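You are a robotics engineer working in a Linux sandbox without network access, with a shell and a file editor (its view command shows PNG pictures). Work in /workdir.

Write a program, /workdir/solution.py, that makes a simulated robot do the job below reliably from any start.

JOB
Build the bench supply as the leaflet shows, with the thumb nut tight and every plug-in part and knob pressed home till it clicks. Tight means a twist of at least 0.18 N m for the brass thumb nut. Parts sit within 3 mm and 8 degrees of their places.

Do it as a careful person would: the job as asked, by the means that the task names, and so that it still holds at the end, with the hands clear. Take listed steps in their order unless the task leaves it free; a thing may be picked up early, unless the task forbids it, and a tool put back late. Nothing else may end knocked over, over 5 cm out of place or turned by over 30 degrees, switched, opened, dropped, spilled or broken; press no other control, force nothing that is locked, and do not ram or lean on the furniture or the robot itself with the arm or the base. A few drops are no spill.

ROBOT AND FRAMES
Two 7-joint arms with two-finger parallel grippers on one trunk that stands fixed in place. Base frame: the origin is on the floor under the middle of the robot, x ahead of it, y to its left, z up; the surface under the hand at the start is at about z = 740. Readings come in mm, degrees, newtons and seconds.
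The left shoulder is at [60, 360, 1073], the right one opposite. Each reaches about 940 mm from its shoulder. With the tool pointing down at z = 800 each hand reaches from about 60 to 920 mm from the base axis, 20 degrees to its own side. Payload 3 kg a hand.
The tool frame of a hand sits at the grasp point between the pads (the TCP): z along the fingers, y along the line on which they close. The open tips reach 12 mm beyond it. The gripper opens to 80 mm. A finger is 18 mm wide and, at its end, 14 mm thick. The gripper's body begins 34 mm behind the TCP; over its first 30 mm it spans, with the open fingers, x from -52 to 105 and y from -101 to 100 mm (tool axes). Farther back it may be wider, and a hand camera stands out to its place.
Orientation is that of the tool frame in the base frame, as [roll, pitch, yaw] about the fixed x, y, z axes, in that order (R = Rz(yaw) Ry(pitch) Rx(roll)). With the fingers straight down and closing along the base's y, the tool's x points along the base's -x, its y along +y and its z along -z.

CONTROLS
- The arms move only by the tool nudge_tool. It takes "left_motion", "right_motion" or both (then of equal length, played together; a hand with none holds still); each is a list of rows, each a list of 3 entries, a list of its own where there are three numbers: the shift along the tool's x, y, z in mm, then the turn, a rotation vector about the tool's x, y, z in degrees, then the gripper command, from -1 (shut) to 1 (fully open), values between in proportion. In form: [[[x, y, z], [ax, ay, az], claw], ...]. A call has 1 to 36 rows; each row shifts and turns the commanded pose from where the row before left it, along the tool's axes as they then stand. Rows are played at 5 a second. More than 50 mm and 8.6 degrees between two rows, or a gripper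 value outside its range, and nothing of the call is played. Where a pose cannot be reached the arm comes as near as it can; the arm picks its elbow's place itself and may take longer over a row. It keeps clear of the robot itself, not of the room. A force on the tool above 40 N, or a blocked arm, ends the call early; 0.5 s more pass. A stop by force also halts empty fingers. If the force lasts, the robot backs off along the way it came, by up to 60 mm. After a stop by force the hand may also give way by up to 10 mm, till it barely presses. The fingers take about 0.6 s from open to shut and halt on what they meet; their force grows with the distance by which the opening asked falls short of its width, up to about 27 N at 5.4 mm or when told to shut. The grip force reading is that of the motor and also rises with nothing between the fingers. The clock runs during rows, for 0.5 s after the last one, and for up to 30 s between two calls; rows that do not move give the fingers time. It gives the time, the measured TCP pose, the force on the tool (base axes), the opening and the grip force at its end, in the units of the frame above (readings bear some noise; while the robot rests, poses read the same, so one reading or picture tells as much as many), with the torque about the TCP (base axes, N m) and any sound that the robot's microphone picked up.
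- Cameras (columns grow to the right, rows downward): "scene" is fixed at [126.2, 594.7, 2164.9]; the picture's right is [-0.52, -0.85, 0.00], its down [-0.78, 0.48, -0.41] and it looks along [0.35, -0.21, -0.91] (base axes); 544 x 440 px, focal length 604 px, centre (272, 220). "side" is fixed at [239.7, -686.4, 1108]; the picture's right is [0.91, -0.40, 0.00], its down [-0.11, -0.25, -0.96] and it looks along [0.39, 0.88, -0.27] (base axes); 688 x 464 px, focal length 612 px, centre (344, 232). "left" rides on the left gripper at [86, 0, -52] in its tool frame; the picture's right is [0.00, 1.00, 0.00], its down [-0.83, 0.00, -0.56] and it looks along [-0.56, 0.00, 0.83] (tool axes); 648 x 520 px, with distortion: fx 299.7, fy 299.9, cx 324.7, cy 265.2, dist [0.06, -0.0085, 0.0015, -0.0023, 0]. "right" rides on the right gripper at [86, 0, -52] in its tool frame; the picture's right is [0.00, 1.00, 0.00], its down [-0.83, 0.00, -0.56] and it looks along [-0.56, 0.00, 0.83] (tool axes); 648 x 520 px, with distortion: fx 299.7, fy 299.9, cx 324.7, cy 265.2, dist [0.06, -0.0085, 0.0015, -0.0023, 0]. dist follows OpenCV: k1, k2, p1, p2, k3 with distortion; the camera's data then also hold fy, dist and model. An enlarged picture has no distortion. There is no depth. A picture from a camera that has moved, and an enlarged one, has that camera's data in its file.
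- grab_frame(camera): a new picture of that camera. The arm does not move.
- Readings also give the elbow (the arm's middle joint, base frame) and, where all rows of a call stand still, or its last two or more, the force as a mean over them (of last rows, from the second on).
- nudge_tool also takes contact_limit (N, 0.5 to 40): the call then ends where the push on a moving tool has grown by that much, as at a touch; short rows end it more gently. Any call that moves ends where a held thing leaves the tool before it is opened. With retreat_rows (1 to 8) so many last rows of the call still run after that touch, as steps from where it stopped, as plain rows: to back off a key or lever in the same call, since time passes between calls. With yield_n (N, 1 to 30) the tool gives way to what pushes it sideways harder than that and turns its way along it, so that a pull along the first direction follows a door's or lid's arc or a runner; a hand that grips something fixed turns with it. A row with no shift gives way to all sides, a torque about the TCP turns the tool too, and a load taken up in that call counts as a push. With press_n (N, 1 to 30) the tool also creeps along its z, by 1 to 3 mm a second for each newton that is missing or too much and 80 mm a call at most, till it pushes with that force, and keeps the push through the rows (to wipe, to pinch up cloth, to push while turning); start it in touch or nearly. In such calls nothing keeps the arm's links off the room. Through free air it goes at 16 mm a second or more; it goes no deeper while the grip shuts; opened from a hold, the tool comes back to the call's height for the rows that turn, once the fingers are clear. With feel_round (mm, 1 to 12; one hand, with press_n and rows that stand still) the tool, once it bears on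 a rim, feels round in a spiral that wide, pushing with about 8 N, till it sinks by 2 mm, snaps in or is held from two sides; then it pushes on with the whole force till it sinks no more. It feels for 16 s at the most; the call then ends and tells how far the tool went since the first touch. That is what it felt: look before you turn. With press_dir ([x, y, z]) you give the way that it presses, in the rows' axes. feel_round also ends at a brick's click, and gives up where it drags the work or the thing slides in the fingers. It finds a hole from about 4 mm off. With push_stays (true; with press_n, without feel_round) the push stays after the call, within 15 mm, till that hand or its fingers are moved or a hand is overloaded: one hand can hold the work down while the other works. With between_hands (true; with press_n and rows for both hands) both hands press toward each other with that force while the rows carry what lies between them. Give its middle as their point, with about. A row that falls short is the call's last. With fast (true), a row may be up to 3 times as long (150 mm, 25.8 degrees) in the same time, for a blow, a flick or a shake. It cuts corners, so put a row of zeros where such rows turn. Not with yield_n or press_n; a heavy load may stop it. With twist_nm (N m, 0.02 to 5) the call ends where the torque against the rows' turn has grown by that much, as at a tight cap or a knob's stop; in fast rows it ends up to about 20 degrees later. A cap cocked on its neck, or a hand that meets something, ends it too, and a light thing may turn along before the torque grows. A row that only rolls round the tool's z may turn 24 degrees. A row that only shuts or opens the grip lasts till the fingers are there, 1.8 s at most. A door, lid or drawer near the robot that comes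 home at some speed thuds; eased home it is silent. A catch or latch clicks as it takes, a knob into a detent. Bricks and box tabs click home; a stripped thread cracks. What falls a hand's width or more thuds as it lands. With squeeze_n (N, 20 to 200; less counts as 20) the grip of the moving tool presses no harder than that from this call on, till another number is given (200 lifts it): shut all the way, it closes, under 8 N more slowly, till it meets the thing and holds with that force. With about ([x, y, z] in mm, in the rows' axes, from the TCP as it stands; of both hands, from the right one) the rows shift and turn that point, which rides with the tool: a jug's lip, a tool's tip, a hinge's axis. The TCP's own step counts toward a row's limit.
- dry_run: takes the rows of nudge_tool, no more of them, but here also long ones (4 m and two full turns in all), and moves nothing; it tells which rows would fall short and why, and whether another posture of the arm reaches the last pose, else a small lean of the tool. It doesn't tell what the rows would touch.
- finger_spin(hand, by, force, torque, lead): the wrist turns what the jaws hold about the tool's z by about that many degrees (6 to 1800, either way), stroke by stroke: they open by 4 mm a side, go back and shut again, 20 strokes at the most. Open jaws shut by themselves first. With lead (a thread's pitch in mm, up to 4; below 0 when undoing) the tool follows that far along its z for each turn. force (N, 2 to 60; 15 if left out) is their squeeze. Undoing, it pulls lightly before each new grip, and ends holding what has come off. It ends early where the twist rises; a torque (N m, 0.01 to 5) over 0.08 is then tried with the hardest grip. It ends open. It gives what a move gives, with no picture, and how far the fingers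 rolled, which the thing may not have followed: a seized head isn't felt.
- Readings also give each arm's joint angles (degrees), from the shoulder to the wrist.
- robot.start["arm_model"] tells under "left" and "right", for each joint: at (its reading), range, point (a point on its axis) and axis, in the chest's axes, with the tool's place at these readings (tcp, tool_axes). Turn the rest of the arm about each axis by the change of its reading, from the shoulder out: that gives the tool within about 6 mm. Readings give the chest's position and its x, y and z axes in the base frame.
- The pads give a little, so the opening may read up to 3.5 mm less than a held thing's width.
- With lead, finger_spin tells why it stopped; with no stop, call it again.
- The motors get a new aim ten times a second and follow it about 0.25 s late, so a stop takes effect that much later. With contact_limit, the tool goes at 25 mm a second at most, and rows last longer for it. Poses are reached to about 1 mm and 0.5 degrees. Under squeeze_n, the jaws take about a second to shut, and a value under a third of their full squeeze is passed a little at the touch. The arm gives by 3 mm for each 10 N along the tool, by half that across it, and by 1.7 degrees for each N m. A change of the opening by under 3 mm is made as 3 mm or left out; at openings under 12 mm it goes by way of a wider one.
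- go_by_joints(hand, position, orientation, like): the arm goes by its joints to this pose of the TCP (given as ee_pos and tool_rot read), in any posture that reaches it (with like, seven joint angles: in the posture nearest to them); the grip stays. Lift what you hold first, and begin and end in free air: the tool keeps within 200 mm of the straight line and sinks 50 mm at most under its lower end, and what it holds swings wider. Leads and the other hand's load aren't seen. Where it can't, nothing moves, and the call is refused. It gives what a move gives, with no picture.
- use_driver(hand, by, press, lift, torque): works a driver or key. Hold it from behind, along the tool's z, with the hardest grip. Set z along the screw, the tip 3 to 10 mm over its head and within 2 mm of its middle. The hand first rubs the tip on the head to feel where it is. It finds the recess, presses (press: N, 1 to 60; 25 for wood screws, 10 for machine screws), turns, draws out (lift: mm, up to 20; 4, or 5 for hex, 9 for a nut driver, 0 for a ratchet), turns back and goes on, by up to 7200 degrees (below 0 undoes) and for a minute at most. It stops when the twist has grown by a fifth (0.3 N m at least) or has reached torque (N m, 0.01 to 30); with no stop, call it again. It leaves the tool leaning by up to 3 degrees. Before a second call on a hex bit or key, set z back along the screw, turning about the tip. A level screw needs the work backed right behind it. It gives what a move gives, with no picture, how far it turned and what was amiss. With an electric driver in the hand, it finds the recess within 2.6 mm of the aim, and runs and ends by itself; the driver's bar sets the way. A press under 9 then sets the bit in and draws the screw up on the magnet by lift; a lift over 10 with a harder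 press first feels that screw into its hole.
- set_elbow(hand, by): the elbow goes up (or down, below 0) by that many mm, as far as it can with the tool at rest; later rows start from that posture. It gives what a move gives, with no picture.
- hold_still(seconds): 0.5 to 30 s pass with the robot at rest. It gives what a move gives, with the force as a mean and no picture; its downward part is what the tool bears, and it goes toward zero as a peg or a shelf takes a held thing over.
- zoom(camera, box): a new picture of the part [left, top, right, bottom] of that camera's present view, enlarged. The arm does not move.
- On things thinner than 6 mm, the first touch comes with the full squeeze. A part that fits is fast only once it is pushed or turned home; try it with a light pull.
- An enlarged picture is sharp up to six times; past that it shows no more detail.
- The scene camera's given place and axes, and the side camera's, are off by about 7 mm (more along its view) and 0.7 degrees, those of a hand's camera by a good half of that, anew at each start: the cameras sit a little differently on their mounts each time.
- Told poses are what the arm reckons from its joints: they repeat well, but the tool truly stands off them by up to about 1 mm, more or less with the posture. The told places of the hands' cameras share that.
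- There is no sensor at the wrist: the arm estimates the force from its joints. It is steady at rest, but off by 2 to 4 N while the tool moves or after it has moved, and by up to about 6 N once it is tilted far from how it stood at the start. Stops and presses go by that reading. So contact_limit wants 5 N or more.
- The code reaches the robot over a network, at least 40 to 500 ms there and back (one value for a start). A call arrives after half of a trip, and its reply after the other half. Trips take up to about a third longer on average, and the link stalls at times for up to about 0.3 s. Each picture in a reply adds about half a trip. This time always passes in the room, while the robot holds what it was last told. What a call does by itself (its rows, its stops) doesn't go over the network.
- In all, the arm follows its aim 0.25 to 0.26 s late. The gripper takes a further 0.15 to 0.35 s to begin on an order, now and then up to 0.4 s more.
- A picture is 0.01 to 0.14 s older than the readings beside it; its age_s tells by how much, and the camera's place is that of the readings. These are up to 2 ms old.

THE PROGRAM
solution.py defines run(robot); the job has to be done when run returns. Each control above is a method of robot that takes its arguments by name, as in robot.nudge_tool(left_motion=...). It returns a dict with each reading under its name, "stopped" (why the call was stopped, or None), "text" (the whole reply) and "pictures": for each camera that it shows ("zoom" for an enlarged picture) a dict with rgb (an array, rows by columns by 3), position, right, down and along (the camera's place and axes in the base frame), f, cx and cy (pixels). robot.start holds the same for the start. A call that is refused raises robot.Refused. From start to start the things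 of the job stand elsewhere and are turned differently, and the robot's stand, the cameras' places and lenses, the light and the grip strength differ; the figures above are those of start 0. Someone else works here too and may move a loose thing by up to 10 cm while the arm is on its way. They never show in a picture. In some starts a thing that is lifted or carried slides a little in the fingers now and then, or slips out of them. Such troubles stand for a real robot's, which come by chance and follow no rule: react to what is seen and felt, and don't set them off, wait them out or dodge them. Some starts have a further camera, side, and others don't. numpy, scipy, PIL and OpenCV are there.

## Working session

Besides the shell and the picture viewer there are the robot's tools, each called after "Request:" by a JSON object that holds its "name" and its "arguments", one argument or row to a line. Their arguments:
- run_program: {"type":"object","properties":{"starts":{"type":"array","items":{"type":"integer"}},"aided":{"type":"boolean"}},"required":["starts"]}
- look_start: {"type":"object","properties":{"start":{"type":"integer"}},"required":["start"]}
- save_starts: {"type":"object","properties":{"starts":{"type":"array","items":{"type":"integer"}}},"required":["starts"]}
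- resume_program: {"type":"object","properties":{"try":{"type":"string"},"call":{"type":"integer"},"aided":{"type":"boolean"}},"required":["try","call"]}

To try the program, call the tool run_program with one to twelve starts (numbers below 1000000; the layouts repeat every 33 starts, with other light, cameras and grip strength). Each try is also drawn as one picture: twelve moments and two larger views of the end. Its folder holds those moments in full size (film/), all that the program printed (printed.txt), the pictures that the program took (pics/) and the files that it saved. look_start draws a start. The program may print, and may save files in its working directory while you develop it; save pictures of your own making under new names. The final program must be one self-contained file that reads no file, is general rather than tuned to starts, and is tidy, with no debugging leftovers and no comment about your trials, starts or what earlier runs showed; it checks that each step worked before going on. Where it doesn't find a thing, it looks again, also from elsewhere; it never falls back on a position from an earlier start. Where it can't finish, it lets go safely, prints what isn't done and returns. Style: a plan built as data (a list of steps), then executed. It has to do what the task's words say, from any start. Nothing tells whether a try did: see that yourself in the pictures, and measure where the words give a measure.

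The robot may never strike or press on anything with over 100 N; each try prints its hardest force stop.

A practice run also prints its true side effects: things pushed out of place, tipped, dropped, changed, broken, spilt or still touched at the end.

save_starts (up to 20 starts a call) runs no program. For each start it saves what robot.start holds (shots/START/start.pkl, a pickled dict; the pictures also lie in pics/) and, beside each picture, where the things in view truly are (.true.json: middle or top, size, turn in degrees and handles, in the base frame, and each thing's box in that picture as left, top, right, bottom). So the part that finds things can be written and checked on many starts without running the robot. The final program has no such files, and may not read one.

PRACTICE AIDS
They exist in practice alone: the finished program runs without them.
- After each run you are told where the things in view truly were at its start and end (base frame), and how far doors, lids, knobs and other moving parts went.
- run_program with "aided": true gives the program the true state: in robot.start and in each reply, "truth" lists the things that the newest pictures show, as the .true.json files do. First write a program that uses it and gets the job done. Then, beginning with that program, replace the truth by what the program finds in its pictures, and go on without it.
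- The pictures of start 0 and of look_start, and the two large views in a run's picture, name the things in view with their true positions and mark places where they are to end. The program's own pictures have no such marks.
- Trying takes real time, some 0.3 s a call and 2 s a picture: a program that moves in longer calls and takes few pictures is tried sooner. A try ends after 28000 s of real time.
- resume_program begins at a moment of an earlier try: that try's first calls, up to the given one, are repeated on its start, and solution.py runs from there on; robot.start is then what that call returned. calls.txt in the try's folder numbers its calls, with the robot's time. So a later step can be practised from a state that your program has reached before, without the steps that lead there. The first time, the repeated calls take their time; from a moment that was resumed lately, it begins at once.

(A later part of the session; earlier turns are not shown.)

```bash
cd /workdir; cat src/i_plan.py src/j_steps.py src/g_room.py
```

```text
# ---------------------------------------------------------------- planning

SLACK, HOVER = 6.0, 45.0
STAGE = np.array([410, 60])
HAND_OVER_COST, PUT_DOWN_COST, DETOUR_COST = 1.5, 5.0, 8.5


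@dataclass(eq=False)
class Grasp:
    """The tool's pose in a part's frame.

    entry names the end or side that the fingers come from; doubt is how far off (mm) the pose may be."""
    kind: Kind
    pose: np.ndarray
    width: float
    cost: float = 0.0
    entry: str = 'other'
    doubt: float = 1.2

    @cached_property
    def boxes(self):
        return hand_boxes(self.width - 1, self.width + SLACK)

    @cached_property
    def possible(self):
        own = Obstacles(self.kind.shape.surface)
        return self.width < 70 and own.room(self.pose, hand_boxes(self.width + 1.6, self.width + SLACK), 1) > 0.4


@cache
def grasps_of(kind):
    """The grasps of a kind of part, but for those that its symmetry repeats."""
    entries = []
    for direction, width, breadth, low, high in kind.grips:
        face, half = turn(Z, direction - 90) @ shift(0, 0, (low + high) / 2), (high - low) / 2
        entries += [('top', face @ turn(Y, 180), width, half, breadth), ('bottom', face, width, half, breadth),
                    ('side', face @ turn(Y, 90), width, breadth, half)]
    if kind.rests_on(RESTS[0]) and kind.height > 15.5 and kind is not RING:
        x, y = kind.shape.size[:2] / 2 * (0.75 if kind.round else 1)
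        entries += [('other', turn(X, 90), kind.height, y, x), ('other', turn(X, 90) @ turn(Y, 90), kind.height, x, y)]
    grasps = []
    for entry, facing, width, deep, wide in entries:
        offsets = {0}
        if entry == 'side':
            offsets |= {wide - k for k in (-3, -1.5, 0, 2, 4, 7) if k < wide} | {min(0, 7 - wide)}
        stances = list(itertools.product(sorted(offsets), (0, 15, -15, 30, -30, 45, -45)))
        if entry == 'top' and 9 <= wide <= 14:
            stances += [(offset, 0) for offset in (-9, -4, 4, 9)]
        for (offset, lean), overlap, flip in itertools.product(stances, (6, 7, 8, 10, 12, 14, 17, 20), (0, 180)):
            across = min(offset + 9, wide) - max(offset - 9, -wide)
            pivot = min(overlap / 2, deep)
            pose = (facing @ shift(offset, 0, pivot - deep) @ turn(Y, lean) @ turn(Z, flip)
                    @ shift(0, 0, overlap - pivot - TIP))
            cost = (0.1 * abs(min(17, 2 * deep + 7) - overlap) + 0.25 * max(0, 9 - overlap)
                    + 0.12 * max(0, min(13, 2 * wide) - across) + (abs(lean) / 15) ** 1.5 * 0.4
                    + 0.1 * abs(offset) * (entry == 'top'))
            grasps.append(Grasp(kind, pose, width, cost, entry))
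    return sorted(grasps, key=lambda grasp: grasp.cost)


def grasp_held(arm):
    """The grasp in which an arm holds its part."""
    kind, pose = arm.load.kind, inverse(arm.hold)
    across = carry(arm.hold, kind.shape.surface)
    across = across[(abs(across[:, 0]) < 9) & (across[:, 2] < TIP), 1]
    square = abs(pose[2, 1]) < 0.09 and (kind.round or abs(pose[:2, 1]).max() > 0.996)
    entry = 'other' if not square else 'top' if pose[2, 2] < -0.68 else 'bottom' if pose[2, 2] > 0.68 else 'side'
    return Grasp(kind, pose, np.ptp(across) if len(across) else arm.opening, 0, entry, 0)


@dataclass
class Choice:
    """A possible move: its cost, the tool's pose at its end, and the grasp and arm that it uses."""
    cost: float
    tool: np.ndarray
    grasp: Grasp = None
    arm: Arm = None
    giver: np.ndarray = None


def cheapest(choices):
    return min(filter(None, choices), key=lambda choice: choice.cost, default=None)


class Planner:
    """Chooses how one part gets from where it is to its seat, among given obstacles."""

    def __init__(self, left, right, step, seat, obstacles):
        self.left, self.right, self.step, self.kind = left, right, step, step.kind
        self.seat, self.obstacles, self.round_seat = seat, obstacles, obstacles.near(seat[:3, 3], 170)
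        self.strains, self.fits, self.offers, self.meetings = {}, {}, {}, {}

    def strain(self, arm, tool):
        """The cost of an arm's postures at a pose and on the way in; infinite if out of reach."""
        key = arm.side, (tool[:3, :3] * 20).round().astype(int).tobytes(), (tool[:3, 3] // 12).tobytes()
        if key not in self.strains:
            joints = arm.linkage.solve(tool)
            before = None if joints is None else arm.linkage.solve(tool @ shift(0, 0, -HOVER), joints)
            strain = np.inf if before is None else max(map(arm.linkage.strain, (joints, before)))
            self.strains[key] = 2 * strain if strain < 1.1 else np.inf
        return self.strains[key]

    def fit(self, grasp):
        """The left hand's best pose for putting the part home in a grasp."""
        if grasp not in self.fits:
            best = None
            if grasp.entry == 'top' and angle(grasp.pose[:3, 2], -Z) < self.step.most_lean:
                tools = self.seat @ self.kind.turns @ grasp.pose
                for tool in sorted(tools, key=lambda tool: tool[0, 0] + 0.3 * tool[1, 0]):
                    room = self.round_seat.room(tool, grasp.boxes)
                    cost = 0.25 * max(0, 5 - room) + 0.1 * (1 + tool[0, 0])
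                    if room > 0.3 + grasp.doubt and (best is None or cost < best.cost):
                        best = cheapest([best, Choice(cost + self.strain(self.left, tool), tool, grasp)])
            self.fits[grasp] = best if best and best.cost < np.inf else None
        return self.fits[grasp]

    def meeting(self, giving, taking):
        """The cost and the part's pose of the best place for two grasps to meet."""
        between = inverse(giving.pose) @ taking
        key = (between[:3, :3] * 8).round().astype(int).tobytes()
        if key not in self.meetings:
            level = swing(giving.pose[:3, 2] - taking[:3, 2], Y)
            poses = [shift(400, 40, self.left.bench.table + height) @ turn(Z, yaw) @ turn(Y, roll) @ level
                     for height in (80, 120, 170) for yaw in (0, -20, 20) for roll in range(0, 360, 15)]
            costs = [2 + (pose @ giving.pose)[2, 2] + (pose @ taking)[2, 2] + pose[2, 3] / 400 - 2.7 for pose in poses]
            found = []
            for cost, pose in sorted(zip(costs, poses), key=lambda pair: pair[0])[:90]:
                if cost < min((c for c, _ in found), default=3) and all(
                        self.obstacles.room(pose @ tool, giving.boxes, 15) >= 15 for tool in (giving.pose, taking)):
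                    cost += self.strain(self.right, pose @ giving.pose)
                    cost += self.strain(self.left, pose @ taking) if cost < np.inf else 0
                    found += [(cost, pose @ giving.pose)] if cost < 5 else []
            self.meetings[key] = min(found, key=lambda pair: pair[0], default=None)
        return self.meetings[key]

    def offer(self, giving):
        """The best way for the left hand to take the part from above out of the right one."""
        if giving not in self.offers:
            best, options = None, []
            if giving.entry in ('side', 'bottom'):
                spin = turn(Z, np.degrees(np.arctan2(giving.pose[1, 1], giving.pose[0, 1])))
                turns = spin @ self.kind.turns[::6] if self.kind.round else self.kind.turns
                tops = [grasp for grasp in grasps_of(self.kind)
                        if grasp.entry == 'top' and grasp.possible and grasp.pose[2, 2] < -0.8]
                for _, group in itertools.groupby(sorted(tops, key=lambda top: top.width), lambda top: top.width):
                    group = [(top, way @ top.pose) for top in group for way in turns]
                    rooms = room_between(giving.pose, giving.boxes, np.array([pose for _, pose in group]), group[0][0].boxes)
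                    options += [(top.cost + 0.2 * max(0, 4 - room) + 0.8 * (abs(pose[:3, 1] @ giving.pose[:3, 1]) < 0.5),
                                 top, pose) for (top, pose), room in zip(group, rooms) if room > 0.8 + giving.doubt]
            for cost, top, pose in sorted(options, key=lambda option: option[0]):
                if best and cost >= best.cost:
                    break
                fit = self.fit(top)
                cost += fit.cost if fit else PUT_DOWN_COST if self.kind.rests_on(RESTS[0]) else np.inf
                meeting = cost < (best.cost if best else np.inf) and self.meeting(giving, pose)
                if meeting:
                    best = cheapest([best, Choice(cost + max(meeting[0], 0), meeting[1] @ inverse(giving.pose) @ pose,
                                                  Grasp(self.kind, pose, top.width, 0, 'top'), self.left, meeting[1])])
            self.offers[giving] = best
        return self.offers[giving]

    def onward(self, arm, grasp):
        """The cost of getting the part home from an arm's grasp."""
        if arm is self.left and self.fit(grasp):
            return self.fit(grasp).cost
        if arm is self.right and self.offer(grasp):
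            return HAND_OVER_COST + self.offer(grasp).cost
        return DETOUR_COST

    def cost_of_taking(self, arm, grasp, tool, ground, near):
        """What a grasp of a loose part costs for want of room and reach; infinite if it can't be done."""
        tips = fingertips(tool, grasp.width)
        if (tips[:, 2] - ground.under(tips)).min() < 1.2 or not grasp.possible:
            return np.inf
        room = near.room(tool, grasp.boxes, 4)
        if room < 1.2:
            return np.inf
        return 0.2 * (4 - room) + self.strain(arm, tool) + 0.3 * (gap(arm.pose, tool)[1] > 10)

    def pick(self, pose, ground, limit=np.inf):
        """The best way to take the part squarely from a pose, if one costs less than limit."""
        grasps, near = grasps_of(self.kind), self.obstacles.near(pose[:3, 3], 190)
        if self.kind.round:
            x, y = pose[2 if abs(pose[2, 2]) < 0.995 else 0, :2]
            pose = pose @ turn(Z, np.degrees(np.arctan2(-x, y)))
        tools = (pose @ self.kind.turns)[:, None] @ np.array([grasp.pose for grasp in grasps])
        options, best = [], None
        for way, number in zip(*np.nonzero((tools[..., 2, 2] < -0.55) & (abs(tools[..., 2, 1]) < 0.5))):
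            grasp, tool = grasps[number], tools[way, number]
            cost = grasp.cost + 1.5 * (1 + tool[2, 2])
            options += [(cost + DETOUR_COST * (grasp.entry != 'top'), cost, self.left, grasp, tool),
                        (cost + (HAND_OVER_COST if grasp.entry in ('side', 'bottom') else DETOUR_COST),
                         cost, self.right, grasp, tool)]
        for bound, cost, arm, grasp, tool in sorted(options, key=lambda option: option[0]):
            if bound >= limit:
                break
            cost += self.cost_of_taking(arm, grasp, tool, ground, near)
            if cost < limit and cost + self.onward(arm, grasp) < limit:
                limit = cost + self.onward(arm, grasp)
                best = Choice(limit, tool, grasp, arm)
        return best

    def snatch(self, kind, pose, ground):
        """The best way to lift a part out of a tight place, with the jaws askew to it if need be."""
        near, options, best = self.obstacles.near(pose[:3, 3], 190), [], None
        heights = carry(pose, kind.shape.surface)[:, 2]
        low_enough = heights < (pose[2, 3] + 2 if kind.round else heights.max() - 4)
        for yaw, lean, roll in itertools.product(range(0, 360, 10), (0, 12, -12, 24, -20, 36, 46), (0, 12, -12)):
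            facing = frame((pointing(yaw, lean) @ turn(X, roll))[:3, :3], pose[:3, 3])
            x, y, z = carry(inverse(facing) @ pose, kind.shape.surface).T
            along = abs(facing[:3, 1] @ pose[:3, :3])
            askew = np.degrees(np.arccos(min(1, max(along[2], np.hypot(*along[:2])) if kind.round else along.max())))
            for offset in (0, 0.25, -0.25, 0.5, -0.5):
                between = abs(x - offset * kind.radius) < 10
                tool = facing @ shift(offset * kind.radius, (y[between].max() + y[between].min()) / 2, -TIP)
                tips = fingertips(tool, np.ptp(y[between]))
                deepest = min((tips[:, 2] - ground.under(tips) - 1.5).min() / -tool[2, 2], z.min() + 24)
                for depth in (deepest, deepest - 5):
                    held, firm = between & (z < depth), between & (z < depth - 1.5) & low_enough
                    if firm.any() and np.ptp(y[firm]) > max(np.ptp(y[held]) - 4, 0.8 * kind.shape.size.min()):
                        middle = (y[held].max() + y[held].min()) / 2
                        grasp = inverse(pose) @ facing @ shift(offset * kind.radius, middle, depth - TIP)
                        cost = askew / 15 + abs(lean) / 30 + abs(roll) / 20 + 4 * abs(offset) + (deepest - depth) / 8
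                        options.append(Grasp(kind, grasp, np.ptp(y[held]), cost, 'askew'))
        for grasp in sorted(options, key=lambda grasp: grasp.cost):
            if best and grasp.cost >= best.cost:
                break
            for arm in (self.left, self.right):
                cost = grasp.cost + self.cost_of_taking(arm, grasp, pose @ grasp.pose, ground, near)
                best = cheapest([best, Choice(cost, pose @ grasp.pose, grasp, arm)]) if cost < np.inf else best
        return best

    def free_spots(self, ground):
        """Flat spots that both arms reach, the roomiest first."""
        front = self.left.bench.mat[0, 3] - 255
        spots = np.array([(x, y, 0) for x in np.arange(front, 620, 15) for y in range(-140, 220, 15)], float)
        spots[:, 2] = ground.under(spots)
        spots = spots[np.ptp(ground.under(spots[:, None] + 55 * DIRECTIONS), axis=1) < 1]
        tall = self.obstacles.points[self.obstacles.points[:, 2] > self.left.bench.table + 13][::5]
        room = np.array([np.linalg.norm(tall[:, :2] - spot[:2], axis=1).min() for spot in spots])
        worth = np.minimum(room, 130) - 0.15 * np.linalg.norm(spots[:, :2] - STAGE, axis=1)
        while len(spots):
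            spot = spots[worth.argmax()]
            yield spot
            apart = np.linalg.norm(spots - spot, axis=1) > 70
            spots, worth = spots[apart], worth[apart]

    def let_go(self, arm, ground):
        """A tool's pose with the fingertips on a free spot, in which the held part hangs as it lay."""
        level = swing(carry(DOWN, arm.up), Z) @ DOWN
        for spot in itertools.islice(self.free_spots(ground), 4):
            tools = [on_fingertips(turn(Z, yaw) @ tilt, spot + 2 * Z)
                     for tilt in (level, DOWN) for yaw in (0, 45, -45, 90, -90, 180)]
            for tool in tools:
                if self.obstacles.room(shift(0, 0, 6) @ tool, hand_boxes(0, 80)) > 5 and self.strain(arm, tool) < 1.5:
                    return tool
        raise Trouble('there is no room to set it down')

    def put_down(self, arm, grasp, ground):
        """Where to put the part down so that the rest of its way is easiest."""
        best = None
        spin = np.eye(4)
        if self.kind.round:
            across = grasp.pose[:3, 1] if abs(grasp.pose[2, 1]) < 0.7 else grasp.pose[:3, 0]
            spin = turn(Z, -np.degrees(np.arctan2(across[1], across[0])))
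        rests = [rest @ spin @ way for rest in RESTS if self.kind.rests_on(rest) for way in (np.eye(4), turn(Z, 180))]
        for spot in itertools.islice(self.free_spots(ground), 4):
            for rest, yaw in itertools.product(rests, range(0, 360, 30)):
                pose = ground.drop(self.kind, np.array([shift(spot) @ turn(Z, yaw) @ rest]))[0]
                tool = pose @ grasp.pose
                roll = np.degrees(np.arcsin(tool[2, 1]))
                if tool[2, 2] > -0.6 or abs(roll) > 45:
                    continue
                hanging = tool @ turn(X, roll * (abs(roll) > 5)) @ inverse(grasp.pose)
                tool = shift(0, 0, 0.8) @ ground.drop(self.kind, np.array([hanging]))[0] @ grasp.pose
                tool[2, 3] += max(0, 1.2 - self.obstacles.room(tool, grasp.boxes))
                if self.obstacles.room(tool, grasp.boxes) < 1:
                    continue
                cost = abs(roll) / 10 + (tool @ inverse(grasp.pose) - pose)[2, 3] / 3 + self.strain(arm, tool)
                limit = best.cost - cost - 0.2 if best else 30
                if cost < np.inf and limit > 0:
                    again = self.pick(pose, ground, min(limit, DETOUR_COST))
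                    best = cheapest([best, Choice(cost + (again.cost if again else 20), tool, grasp, arm)])
            if best and best.cost < 12:
                break
        return best


# ---------------------------------------------------------------- the plan

@dataclass
class Step:
    """A part's place on the board, with the heights of its foot as it enters and once it is home."""
    action: str
    kind: Kind
    place: tuple
    mouth: float
    floor: float
    most_lean: float = 35

    @property
    def travel(self):
        return self.mouth - self.floor

    def seat(self, board):
        return board @ shift(*self.place, self.floor + self.kind.height / 2)


PITCH = 1.0
PLAN = [
    Step('lay', RING, (-103, 60), 52, 0),
    Step('lay', DISC, (-103, 60), 52, 28.3, 20),
    Step('screw', NUT, (-103, 60), 52, 40, 6),
    Step('press', FAN, (112, 60), 10, 0),
    Step('press', REGULATOR, (-20, 60), 8, 0),
    Step('press', REGULATOR, (45, 60), 8, 0),
    Step('press', RECTIFIER, (-118, -6), 5, 0),
    Step('press', CAPACITOR, (-72, -2), 7, 0),
    Step('press', CAPACITOR, (-32, -2), 7, 0),
    Step('press', CAPACITOR, (8, -2), 7, 0),
    Step('press', CAPACITOR, (48, -2), 7, 0),
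    Step('press', RELAY, (125, -6), 8, 0),
    Step('press', RELAY, (87, -6), 8, 0),
    Step('press', RED_FUSE, (-122, -64), 13, 2),
    Step('press', BLUE_FUSE, (-88, -64), 13, 2),
    Step('press', YELLOW_FUSE, (-54, -64), 13, 2),
    Step('press', TERMINAL, (-10, -66), 8, 0),
    Step('press', TERMINAL, (34, -66), 8, 0),
    Step('press', RED_KNOB, (80, -66), 21, 9),
    Step('press', WHITE_KNOB, (122, -66), 21, 9),
]


# ---------------------------------------------------------------- room for the hands

TIP = 12.3


def hand_boxes(inner, outer, load=None):
    """Boxes round a hand whose jaws move between two openings, with what lies behind each.

    Gives their middles and half sizes in the tool's frame; load is points that ride with it."""
    boxes = [((-x, -y, -280), (x, y, z)) for x, y, z in ((22, 103, -32), (27, 104, -50), (34, 106, -70), (78, 78, -112))]
    boxes += [((low, -19, -260), (high, 19, z)) for low, high, z in ((-54, 0, -42), (0, 69, -62), (69, 110, -46))]
    for side in (-1, 1):
        for x, thick, z in ((9, 14.5, TIP), (10, 21, -5), (10.5, 27, -13)):
            near, far = sorted((side * inner / 2, side * (outer / 2 + thick)))
            boxes.append(((-x, near, -40), (x, far, z)))
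    if load is not None:
        boxes.append((load.min(0), load.max(0)))
    low, high = np.array(boxes, np.float32).transpose(1, 0, 2)
    return (low + high) / 2, (high - low) / 2


def fingertips(tool, width):
    """The corners of the fingers' ends as they close on something of a given width."""
    return carry(tool, [(x, y * (width / 2 + out), TIP) for x in (-9, 9) for y in (-1, 1) for out in (1, 16)])


def on_fingertips(tool, point):
    """A tool's pose, shifted so that the lowest of its shut fingertips lies at a point."""
    return frame(tool[:3, :3], point) @ shift(9 * np.clip(10 * tool[2, 0], -1, 1), 0, -TIP)


def room_between(tool, boxes, other_tools, other_boxes):
    """The least distance between one hand and the other in each of its poses."""
    others = inverse(tool) @ other_tools
    own = np.broadcast_to(np.eye(3), (len(others), 3, 3))
    theirs = others[:, :3, :3].transpose(0, 2, 1)
    axes = np.concatenate([own, theirs, unit(np.cross(own[:, :, None], theirs[:, None]).reshape(-1, 9, 3))], 1)
    turned = axes @ others[:, :3, :3]
    apart = (axes @ boxes[0].T)[..., None] - (turned @ other_boxes[0].T + axes @ others[:, :3, 3:])[:, :, None]
    spans = (abs(axes) @ boxes[1].T)[..., None] + (abs(turned) @ other_boxes[1].T)[:, :, None]
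    real = np.linalg.norm(axes, axis=2)[..., None, None] > 0.5
    return np.where(real, abs(apart) - spans, -1e3).max(1).min((1, 2))


class Obstacles:
    """Points on things, and planes (normal and offset) that the hands keep in front of."""

    def __init__(self, points, planes=()):
        self.points, self.planes = np.float32(points).reshape(-1, 3), np.reshape(planes, (-1, 4))

    def near(self, point, radius):
        return Obstacles(self.points[np.linalg.norm(self.points[:, :2] - point[:2], axis=1) < radius], self.planes)

    def room(self, tool, boxes, enough=8.0):
        """How far the boxes of a hand stay from everything, up to enough."""
        middles, halves = boxes
        facing = self.planes[:, :3] @ tool[:3, :3]
        offsets = self.planes[:, :3] @ tool[:3, 3] + self.planes[:, 3]
        room = (facing @ middles.T - abs(facing) @ halves.T + offsets[:, None]).min(initial=enough)
        points = np.float32(tool[:3, :3].T) @ (self.points - np.float32(tool[:3, 3])).T
        points = points[:, points[2] < (middles + halves)[:, 2].max() + enough]
        for middle, half in zip(middles, halves):
            close = points[:, abs(points[0] - middle[0]) < half[0] + enough]
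            room = (abs(close - middle[:, None]) - half[:, None]).max(0).min(initial=room)
        return room


@dataclass(eq=False)
class Part:
    """A part and its pose, which is None while it is held or has not been found."""
    kind: Kind
    pose: np.ndarray = None
    seated: bool = False
    setbacks: int = 0


class Bench:
    """What is known of where things are. snags are points where the fingers met something."""

    def __init__(self, kinds):
        self.parts = [Part(kind) for kind in kinds]
        self.board = self.mat = self.leaflet = None
        self.snags = np.zeros((0, 3))

    @property
    def table(self):
        return 740 if self.board is None else self.board[2, 3] - 28

    def placed(self, without=None):
        return [part for part in self.parts if part.pose is not None and part is not without]

    def obstacles(self, without=None):
        things = [(BOARD, self.board), (MAT, self.mat), (SILL, self.mat)]
        things += [(part.kind.shape, part.pose) for part in self.placed(without)]
        planes = [(0, 0, 1, -self.table)]
        if self.leaflet is not None:
            things += [(LEAFLET, self.leaflet @ shift(-4, y, 4)) for y in (-6, 6)]
        if self.mat is not None:
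            planes += [np.r_[-self.mat[:3, k], self.mat[:3, k] @ self.mat[:3, 3] + wall] for k, wall in enumerate(WALLS)]
        points = [carry(pose, shape.surface) for shape, pose in things if pose is not None]
        return Obstacles(np.vstack(points + [self.snags]), planes)

    def ground(self, parts=None):
        """The bench with some of the parts on it: the seated ones unless others are given."""
        parts = [part for part in self.parts if part.seated] if parts is None else parts
        things = [(BOARD.solids, self.board), (MAT.solids, self.mat)]
        return Ground(self.table, things + [(part.kind.shape.solids, part.pose) for part in parts])

    def mask(self, view, part=None, at=None, fittings=True, loose=True):
        """Masks the fingers and known things other than a part; those behind a point at are left."""
        things = [([*LEAFLET.solids, LEAFLET_FOOT], self.leaflet, 3)]
        things += [(STANDS, self.mat, 0.3)] + [(FITTINGS, self.board, 0.3)] * fittings
        things += [(other.kind.shape.solids, other.pose, 0.7) for other in self.placed(part) if loose or other.seated]
        eye = view.pose[:3, 3]
        depth = np.inf if at is None else np.linalg.norm(at[:2] - eye[:2]) - 4
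        view.unhide()
        view.hide(finger_solids(view.opening), view.tool, 1.5)
        for solids, pose, margin in things:
            if pose is not None:
                view.hide([solid for solid in solids
                           if np.linalg.norm(carry(pose, solid.corners.mean(0))[:2] - eye[:2]) < depth], pose, margin)
        return view

    def move_board(self, pose):
        for part in self.parts:
            if part.seated:
                part.pose = pose @ inverse(self.board) @ part.pose
        self.board = pose
```

```bash
cd /workdir; cat src/k_look.py src/c_things.py
```

```text
# ---------------------------------------------------------------- keeping track of things

SURVEY = {'left': [(-200, 0), (-200, 220), (-200, 400), (0, 400), (0, 250), (0, 30)],
          'right': [(-200, -430), (-200, -200), (-30, -250), (-30, -430)]}


def settled(kind, views, pose, ground):
    """A part's pose, laid flat if it all but lies flat on level ground."""
    if kind is RING and pose[2, 2] < 0:
        pose = pose @ turn(X, 180)
    ups = [sign * pose[:3, k] for k in range(3) for sign in (-1, 1)]
    if kind.round:
        ups = [pose[:3, 2], -pose[:3, 2], unit(Z - pose[2, 2] * pose[:3, 2])]
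    up = max(ups, key=lambda up: up[2])
    flat = ground.drop(kind, np.array([frame((swing(up, Z) @ pose)[:3, :3], pose[:3, 3])]))[0]
    if angle(up, Z) > 8 or abs(flat[2, 3] - pose[2, 3]) > 3 or np.ptp(ground.under(carry(flat, 0.6 * kind.rim))) > 1:
        return pose
    return refine(kind.shape, views, flat, (2, 2, 0.3, 0.3, 0.3, 4), (1.5, 1, 0.7))[0]


class Lookout:
    """Keeps what is known of the bench true to what the hands' cameras show."""

    def __init__(self, bench, left, right):
        self.bench, self.left, self.right, self.mirages = bench, left, right, []

    def overlook(self, arm, x, y, height=345):
        """A whole picture from high above a place."""
        pose = pointing(0, 15)
        pose[:3, 3] = [x, y, self.bench.table + height] - carry(pose, arm.camera.mount[:3, 3])
        arm.travel(pose)
        return arm.look()

    def sight_hand(self, arm):
        """Pictures of a hand's fingers, which give its camera's place roughly."""
        views = []
        for opening in (60, 14):
            arm.open(opening)
            views.append(arm.look(arm.pose[:3, 3], 40))
            views[-1].unhide()
        sight_fingers(views)
        return views

    def calibrate(self, arm, finger_views, yaws):
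        """Fits a hand's camera to pictures of the board from all round."""
        bench, views = self.bench, []
        for yaw in yaws:
            pose = arm.vantage(bench.board[:3, 3], 290, 34, [yaw, yaw - 15, yaw + 15])
            if pose is not None:
                arm.travel(pose)
                views.append(bench.mask(arm.look(bench.board[:3, 3], 175), fittings=False))
        board, support = calibrate(finger_views, views, bench.board)
        if support < 0.55:
            raise Trouble(f'the {arm.side} camera does not make out the board')
        return board

    def set_up(self):
        """Finds the board, the mat and the leaflet, calibrates both cameras and finds the parts."""
        bench, left, right = self.bench, self.left, self.right
        right.park()
        views = [self.overlook(left, 440, y) for y in (480, 270, 60)]
        left.camera.tint = views[1].bench_tint()
        fingers = self.sight_hand(left)
        bench.board, support = find_board(views, bench.table + 28)
        if support < 0.4:
            raise Trouble('the board is not in sight')
        bench.board = self.calibrate(left, fingers, (0, 80, 170, -80))
        for view in views:
            bench.mask(view).hide(BOARD.solids[:2], bench.board, 2)
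        bench.mat = find_mat(views, bench.board)[0]
        left.park()
        right.camera.tint = self.overlook(right, 440, -100).bench_tint()
        self.calibrate(right, self.sight_hand(right), (10, 50, 90, 130))
        views = self.survey()
        for view in views:
            view.hide(BOARD.solids[:2], bench.board, 2)
        bench.mat = find_mat(views, bench.board)[0]
        leaflet, support = find_leaflet(views, bench.mat)
        bench.leaflet = leaflet if support > 0.35 else bench.mat @ LEAFLET_ON_MAT
        self.identify(views)

    def survey(self, offset=(0, 0), height=345):
        """Pictures of the whole bench."""
        views = []
        for arm in (self.right, self.left):
            arm.other.park()
            for spot in SURVEY[arm.side]:
                with suppress(Trouble):
                    views.append(self.overlook(arm, *(self.bench.mat[:2, 3] + spot + offset), height))
        return views

    def identify(self, views, corners=None, on_board=False):
        """Looks through pictures for the parts whose places are not known; last, if asked, on the board."""
        bench = self.bench
        if corners is None:
            corners = bench.mat[:2, 3] - [370, 590], bench.mat[:2, 3] + [290, 570]
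        for hidden, least in (([BOARD.solids[:2]], 0.65), ([], 0)) if on_board else (([BOARD.solids[:2]], 0),):
            lost = [part for part in bench.parts if part.pose is None and part not in (self.left.load, self.right.load)]
            for view in views:
                bench.mask(view).keep(TABLE_TOP, bench.mat)
                for solids in hidden:
                    view.hide(solids, bench.board)
            for sighting in find_parts([part.kind for part in lost], views, corners, bench.ground(), self.mirages):
                if sighting.worth > least:
                    next(part for part in lost if part.kind is sighting.kind and part.pose is None).pose = sighting.pose

    def search_near(self, point):
        """Looks round a place for parts that are lost."""
        arm = self.nearest(point)
        arm.other.park()
        views = []
        for aside in (-35, 35):
            pose = arm.vantage(point, 290, 15, arm.bearing(point) + np.array([aside, 0, -aside]))
            if pose is not None:
                arm.travel(pose)
                views.append(arm.look(point, 190))
        self.identify(views, (point[:2] - 170, point[:2] + 170), on_board=True)

    def doubt(self, part):
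        """Looks for a part anew; a sighting that has misled more than once is not trusted again."""
        point, part.pose = part.pose[:3, 3], None
        self.mirages += [(part.kind, point)] * (part.setbacks > 0)
        self.search_near(point)

    def nearest(self, point):
        return min((self.left, self.right), key=lambda arm: np.linalg.norm(point - arm.linkage.points[0]))

    def examine(self, part, views):
        """Fits a loose part to the last of some close pictures, and to all if it has not moved.

        Gives the pictures that still hold."""
        bench, point = self.bench, part.pose[:3, 3]
        views, ground = [bench.mask(view, part, point) for view in views], bench.ground()
        sighting = search_part(part.kind, views[-1:], point, ground, part.pose)
        moved = np.linalg.norm(sighting.pose[:3, 3] - point) > 5
        lenient = part.setbacks > 1 and ground.under(point) < bench.board[2, 3] - 1
        if sighting.firmness < (1.15 if moved else 0.75 if lenient else 0.92):
            self.doubt(part)
            raise Trouble(f'the {part.kind.name} is not where it was seen')
        if moved or len(views) == 1:
            views = views[-1:]
        else:
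            sighting = search_part(part.kind, views, point, ground, sighting.pose)
        part.pose = settled(part.kind, views, sighting.pose, ground)
        return views

    def inspect(self, arm, part, yaw):
        """A close picture of a loose part, from aside of a given heading."""
        point = part.pose[:3, 3]
        pose = arm.vantage(point, 170, 25, [*(yaw + np.array([60, -60, 30, -30, 0])), arm.bearing(point)])
        if pose is None:
            return []
        arm.travel(pose)
        return [arm.look(point, part.kind.radius + 30)]

    def gauge(self, arm, spread, view=None):
        """Measures how a hand holds its part, and looks more widely if it has slid."""
        kind, guess = arm.load.kind, arm.pose @ arm.hold
        views = [self.bench.mask(view or arm.look(guess[:3, 3], kind.radius + 15), at=guess[:3, 3])]
        sighting = search_held(kind, views, guess, arm.pose, spread)
        if sighting.support < 0.85:
            wider = search_held(kind, views, guess, arm.pose, (6, 1, 6, 8, 25, 8))
            sighting = wider if wider.support > sighting.support + 0.08 else sighting
        arm.hold, arm.unsure = inverse(arm.pose) @ sighting.pose, sighting.support < 0.6
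        if arm.unsure:
            raise Trouble('it is not in the fingers as it should be')

    def check_board(self, view):
        """Fits the board to a close picture of the left hand; looks for it anew if it has moved."""
        pose, support = refine(BOARD, [self.past_load(view)], self.bench.board, (2, 2, 1.5, 0.3, 0.3, 0.6),
                               (2.5, 1.5, 0.9, 0.6, 0.4))
        if support < 0.6:
            self.find_board_again()
            raise Trouble('the board has moved')
        self.bench.move_board(pose)

    def past_load(self, view):
        """A picture of the left hand, masked for a look at the board."""
        self.bench.mask(view, fittings=False)
        if self.left.load:
            view.hide(self.left.load.kind.shape.solids, view.tool @ self.left.hold, 1.5)
        return view

    def find_board_again(self):
        bench = self.bench
        self.left.rise(60)
        view = self.overlook(self.left, *(bench.board[:2, 3] - [130, 0]))
        view.unhide()
        pose, support = find_board([view], bench.board[2, 3])
        if support > 0.4:
            bench.move_board(pose)
            bench.move_board(refine(BOARD, [self.past_load(view)], pose, (3, 3, 0.5, 0.2, 0.2, 1))[0])

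    def is_home(self, part, seat):
        """Whether a picture of the left hand shows a part at its seat. Notes where it is."""
        view = self.bench.mask(self.left.look(seat[:3, 3], part.kind.radius + 20), part, seat[:3, 3])
        part.pose, support = refine(part.kind.shape, [view], seat, (1, 1, 2, 2, 2, 2), (2.5, 1.5, 1, 0.7))
        return support > 0.5 and gap(part.pose, seat)[0] < 2.5 and angle(part.pose[:3, 2], Z) < 7


# ---------------------------------------------------------------- things

@dataclass
class Paint:
    """Ranges of hue, saturation and light (the bench has 1), and how unlike the bench it looks."""
    hue: tuple
    saturation: tuple
    light: tuple = (0, 99)
    contrast: float = 1.0


ANY_HUE = (-360, 360)
BENCH = Paint((195, 232), (0.22, 0.46), (0.5, 99))
PAINTS = {
    'red': Paint((-20, 9), (0.3, 2)),
    'orange': Paint((9, 31), (0.3, 2), (0.65, 99)),
    'copper': Paint((10, 36), (0.4, 2)),
    'yellow': Paint((33, 66), (0.3, 2)),
    'brass': Paint((30, 66), (0.3, 2)),
    'gold': Paint((-20, 70), (-1, 2), (0.7, 99), 0.5),
    'green': Paint((110, 165), (0.25, 2), (0.55, 99)),
    'blue': Paint((205, 245), (0.48, 2)),
    'black': Paint(ANY_HUE, (-1, 0.21), (0, 0.95), 0.7),
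    'grey': Paint(ANY_HUE, (-1, 0.21), (0, 1.5), 0.7),
    'silver': Paint(ANY_HUE, (-1, 0.21), (0.6, 99), 0.15),
    'white': Paint(ANY_HUE, (-1, 0.23), (1.1, 99), 0.4),
    'laminate': Paint((100, 175), (0.14, 2)),
    'paper': Paint(ANY_HUE, (-1, 0.22), (0.6, 99)),
}


def block(x, y, low, high, paint=None, at=(0, 0), **more):
    return cuboid((x, y, high - low), (*at, (low + high) / 2), paint, **more)


def ring_solids():
    arc = [(19.9 + 8.3 * np.sin(a), 8.3 * (1 - np.cos(a))) for a in np.radians([0, 22, 45, 68, 90])]
    return [lathed(arc + [(r, 28.3 - z) for r, z in arc], 'copper'), drum(28.3, 9, 19, 'yellow')]


def regulator_solids():
    fins = [block(1.4, 22, 2.5, 40, 'silver', (side * x, 0))
            for side in (-1, 1) for x in (7.3, 11.3, 15.3, 19.3)]
    return fins + [block(40, 22, 0, 2.5, 'silver'), block(38, 4.4, 2.5, 40, 'silver'),
                   block(10, 12, 9, 24.5, 'black')]


def fuse_solids(paint):
    blades = [block(0.9, 8, 0, 11.2, 'silver', (0, y)) for y in (-9, 9)]
    return blades + [block(9.2, 29.4, 11.2, 30.2, paint, bevel=0.8), block(10.4, 30.4, 30.2, 32.3, paint, bevel=0.6)]


def terminal_solids():
    holes = [block(4.4, 14.1, 12, 17, 'black', (x, 0)) for x in (-7, 0, 7)]
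    screws = [drum(2.1, 22, 23.3, 'silver', at=(x, 0, 0), sides=12) for x in (-7, 0, 7)]
    return [block(22.1, 14, 0, 23, 'green', bevel=0.8)] + holes + screws


def knob_solids(paint):
    return [drum(11, 0, 14.2, paint), lathed([(10.9, 14.2), (10.9, 17), (9.8, 18.2)], paint),
            drum(3.4, -0.05, 1, 'black')]


class Kind:
    """A sort of part. Its frame is at its middle, with z up as it sits on the board.

    turns is in how many ways it fits when turned about z. grips are where the jaws may take it:
    (direction in degrees from x, width, half the breadth of the face, its lowest and highest z)."""

    def __init__(self, name, solids, turns, grips):
        self.name, self.height = name, max(solid.corners[:, 2].max() for solid in solids)
        self.shape = Shape([solid.moved(shift(0, 0, -self.height / 2)) for solid in solids], 1, 2)
        self.round = turns > 4
        self.turns = np.array([turn(Z, 360 * k / turns) for k in range(turns)])
        self.grips = [(*grip[:3], grip[3] - self.height / 2, grip[4] - self.height / 2) for grip in grips]
        rim = self.shape.corners[ConvexHull(self.shape.corners).vertices]
        self.rim = np.vstack([rim[::len(rim) // 40 + 1], self.shape.edge[draw(np.ones(len(self.shape.edge)), 60)]])
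        self.radius = np.linalg.norm(rim, axis=1).max()

    def rests_on(self, rest):
        """Whether the part stays put when it is set down turned like this."""
        points = carry(rest, self.shape.surface)
        foot = points[points[:, 2] < points[:, 2].min() + 1.2]
        return np.ptp(foot[:, :2], axis=0).min() > 0.26 * np.ptp(points[:, 2])


def fuse(paint):
    return Kind(paint + ' fuse', fuse_solids(paint), 2, [(0, 10, 14, 12, 32), (90, 30, 4.4, 12, 32)])


def knob(paint):
    return Kind(paint + ' knob', knob_solids(paint), 24, [(0, 22, 2, 0, 17)])


RING = Kind('ring transformer', ring_solids(), 24, [(0, 56, 2, 6, 22)])
DISC = Kind('clamp disc', [drum(23.05, 0, 2.3, 'black'), drum(11.1, 2.3, 11.3, 'black'), drum(3.5, -0.05, 11.35)],
            24, [(0, 22, 2, 3, 11.3), (0, 46, 2, 0, 2.3)])
NUT = Kind('thumb nut', [drum(8, 0, 4.4, 'brass'), drum(13.3, 4.4, 15, 'brass'), drum(3.7, -0.05, 15.05)],
           24, [(0, 27.6, 2, 5, 15)])
FAN = Kind('fan', [block(17.7, 53.9, 0, 59.6, 'black'), block(17.5, 54.1, 59.6, 63.9, 'orange', bevel=0.8)],
           2, [(0, 18, 27, 0, 64), (90, 54, 9, 0, 64)])
REGULATOR = Kind('regulator', regulator_solids(), 2, [(0, 40, 11, 0, 40), (90, 22, 20, 0, 40)])
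CAPACITOR = Kind('capacitor', [lathed([(10.2, 0), (11, 0.9), (11, 35.1), (10, 36.1)], 'blue'),
                               drum(11.06, 27.05, 29.7, 'gold'), drum(7.9, 35, 36.15, 'silver')],
                 24, [(0, 22, 2, 1, 35)])
RECTIFIER = Kind('rectifier', [block(28.25, 28.25, 0, 16, 'silver', bevel=1), block(24.9, 24.9, 15, 16.2, 'grey'),
                               drum(4, 15, 16.3, 'silver')], 4, [(0, 28, 14, 0, 16)])
RELAY = Kind('relay', [block(20, 26, 0, 4.8, 'black', bevel=0.4), block(20, 26, 4.8, 33.9, 'orange', bevel=0.8)],
             2, [(0, 20, 13, 0, 34), (90, 26, 10, 0, 34)])
RED_FUSE, BLUE_FUSE, YELLOW_FUSE = fuse('red'), fuse('blue'), fuse('yellow')
TERMINAL = Kind('terminal', terminal_solids(), 2, [(0, 22, 7, 0, 23), (90, 14, 11, 0, 23)])
RED_KNOB, WHITE_KNOB = knob('red'), knob('white')


def walled(u, v, x, y, high, paint=None, wall=3.0):
    """A socket: four walls round a pocket."""
    return [solid for side in (-1, 1) for solid in (
        block(wall, y, 0, high, paint, (u + side * (x - wall) / 2, v)),
        block(x - 2 * wall, wall, 0, high, paint, (u, v + side * (y - wall) / 2)))]


def fittings():
    """What stands on the empty board; its frame has x to the right and y to the back."""
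    solids = [lathed([(3, 13), (3, 50), (1.6, 52)], at=(-103, 60, 0)),
              lathed([(7.8, 0), (7.8, 9.5), (5, 13)], 'black', at=(-103, 60, 0))]
    solids += walled(112, 60, 25, 61, 10, 'black') + walled(-118, -6, 35, 35, 5, 'paper')
    solids += [drum(14.5, 0, 7, at=(u, -2, 0)) for u in (-72, -32, 8, 48)]
    solids += [block(12.3, 37, 0, 13, 'black', (u, -64)) for u in (-122, -88, -54)]
    for regulator, relay, terminal, pot in ((-20, 87, -10, 80), (45, 125, 34, 122)):
        solids += walled(regulator, 60, 47, 29, 8, 'black') + walled(relay, -6, 27, 33, 8, 'black')
        solids += walled(terminal, -66, 29, 21, 8)
        solids += [block(14.8, 14.8, 0, 8.7, None, (pot, -66)),
                   lathed([(2.9, 8.7), (2.9, 17.5), (1.5, 21)], at=(pot, -66, 0))]
    return solids


FITTINGS = fittings()
BOARD = Shape([block(286, 196, -1.6, 0, 'laminate'), block(292, 202, -16, -1.6, outlined=False)] + FITTINGS, 3, 4)
STANDS = [block(37, 12.3, 0, 13, 'black', (-103, y)) for y in (204, 280, 356)]
MAT = Shape([block(300, 800, -12, 0, bevel=1.5)] + STANDS, 5, 4)
TABLE_TOP = block(680, 1157, -13, -12, at=(-30, -11.5))
SILL = Shape([block(60, 1100, 85, 150, at=(368, 0))], 12, 16)
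WALLS = (385, 605)
LEAFLET_ON_MAT = shift(241, -12, 121) @ turn(Y, 30)
LEAFLET_FOOT = block(190, 426, -1, 6).moved(turn(Y, -30) @ shift(18, 0, -130))
LEAFLET = Shape([block(2, 424, -149, 149, 'paper')], 6, 8)


def finger_solids(opening):
    """The two pads and then the rest of the fingers, in the tool's frame."""
    def link(side, *sections):
        return np.array([(sign * x, side * (opening / 2 + y), z)
                         for x, near, far, z in sections for sign in (-1, 1) for y in (near, far)])
    pads = [Solid(link(side, (8.8, 0, 9, -5.8), (8.8, 0, 9, 9.4)), 'black') for side in (-1, 1)]
    return pads + [Solid(link(side, *sections), outlined=False) for side in (-1, 1) for sections in (
        [(8.6, 9, 14.5, -5.8), (8.6, 9, 13, 9.2)],
        [(8.6, 9, 15, -5.8), (10.5, 19, 27, -22)],
        [(10.5, 11, 27, -22), (10.5, 11, 27, -42)])]
```

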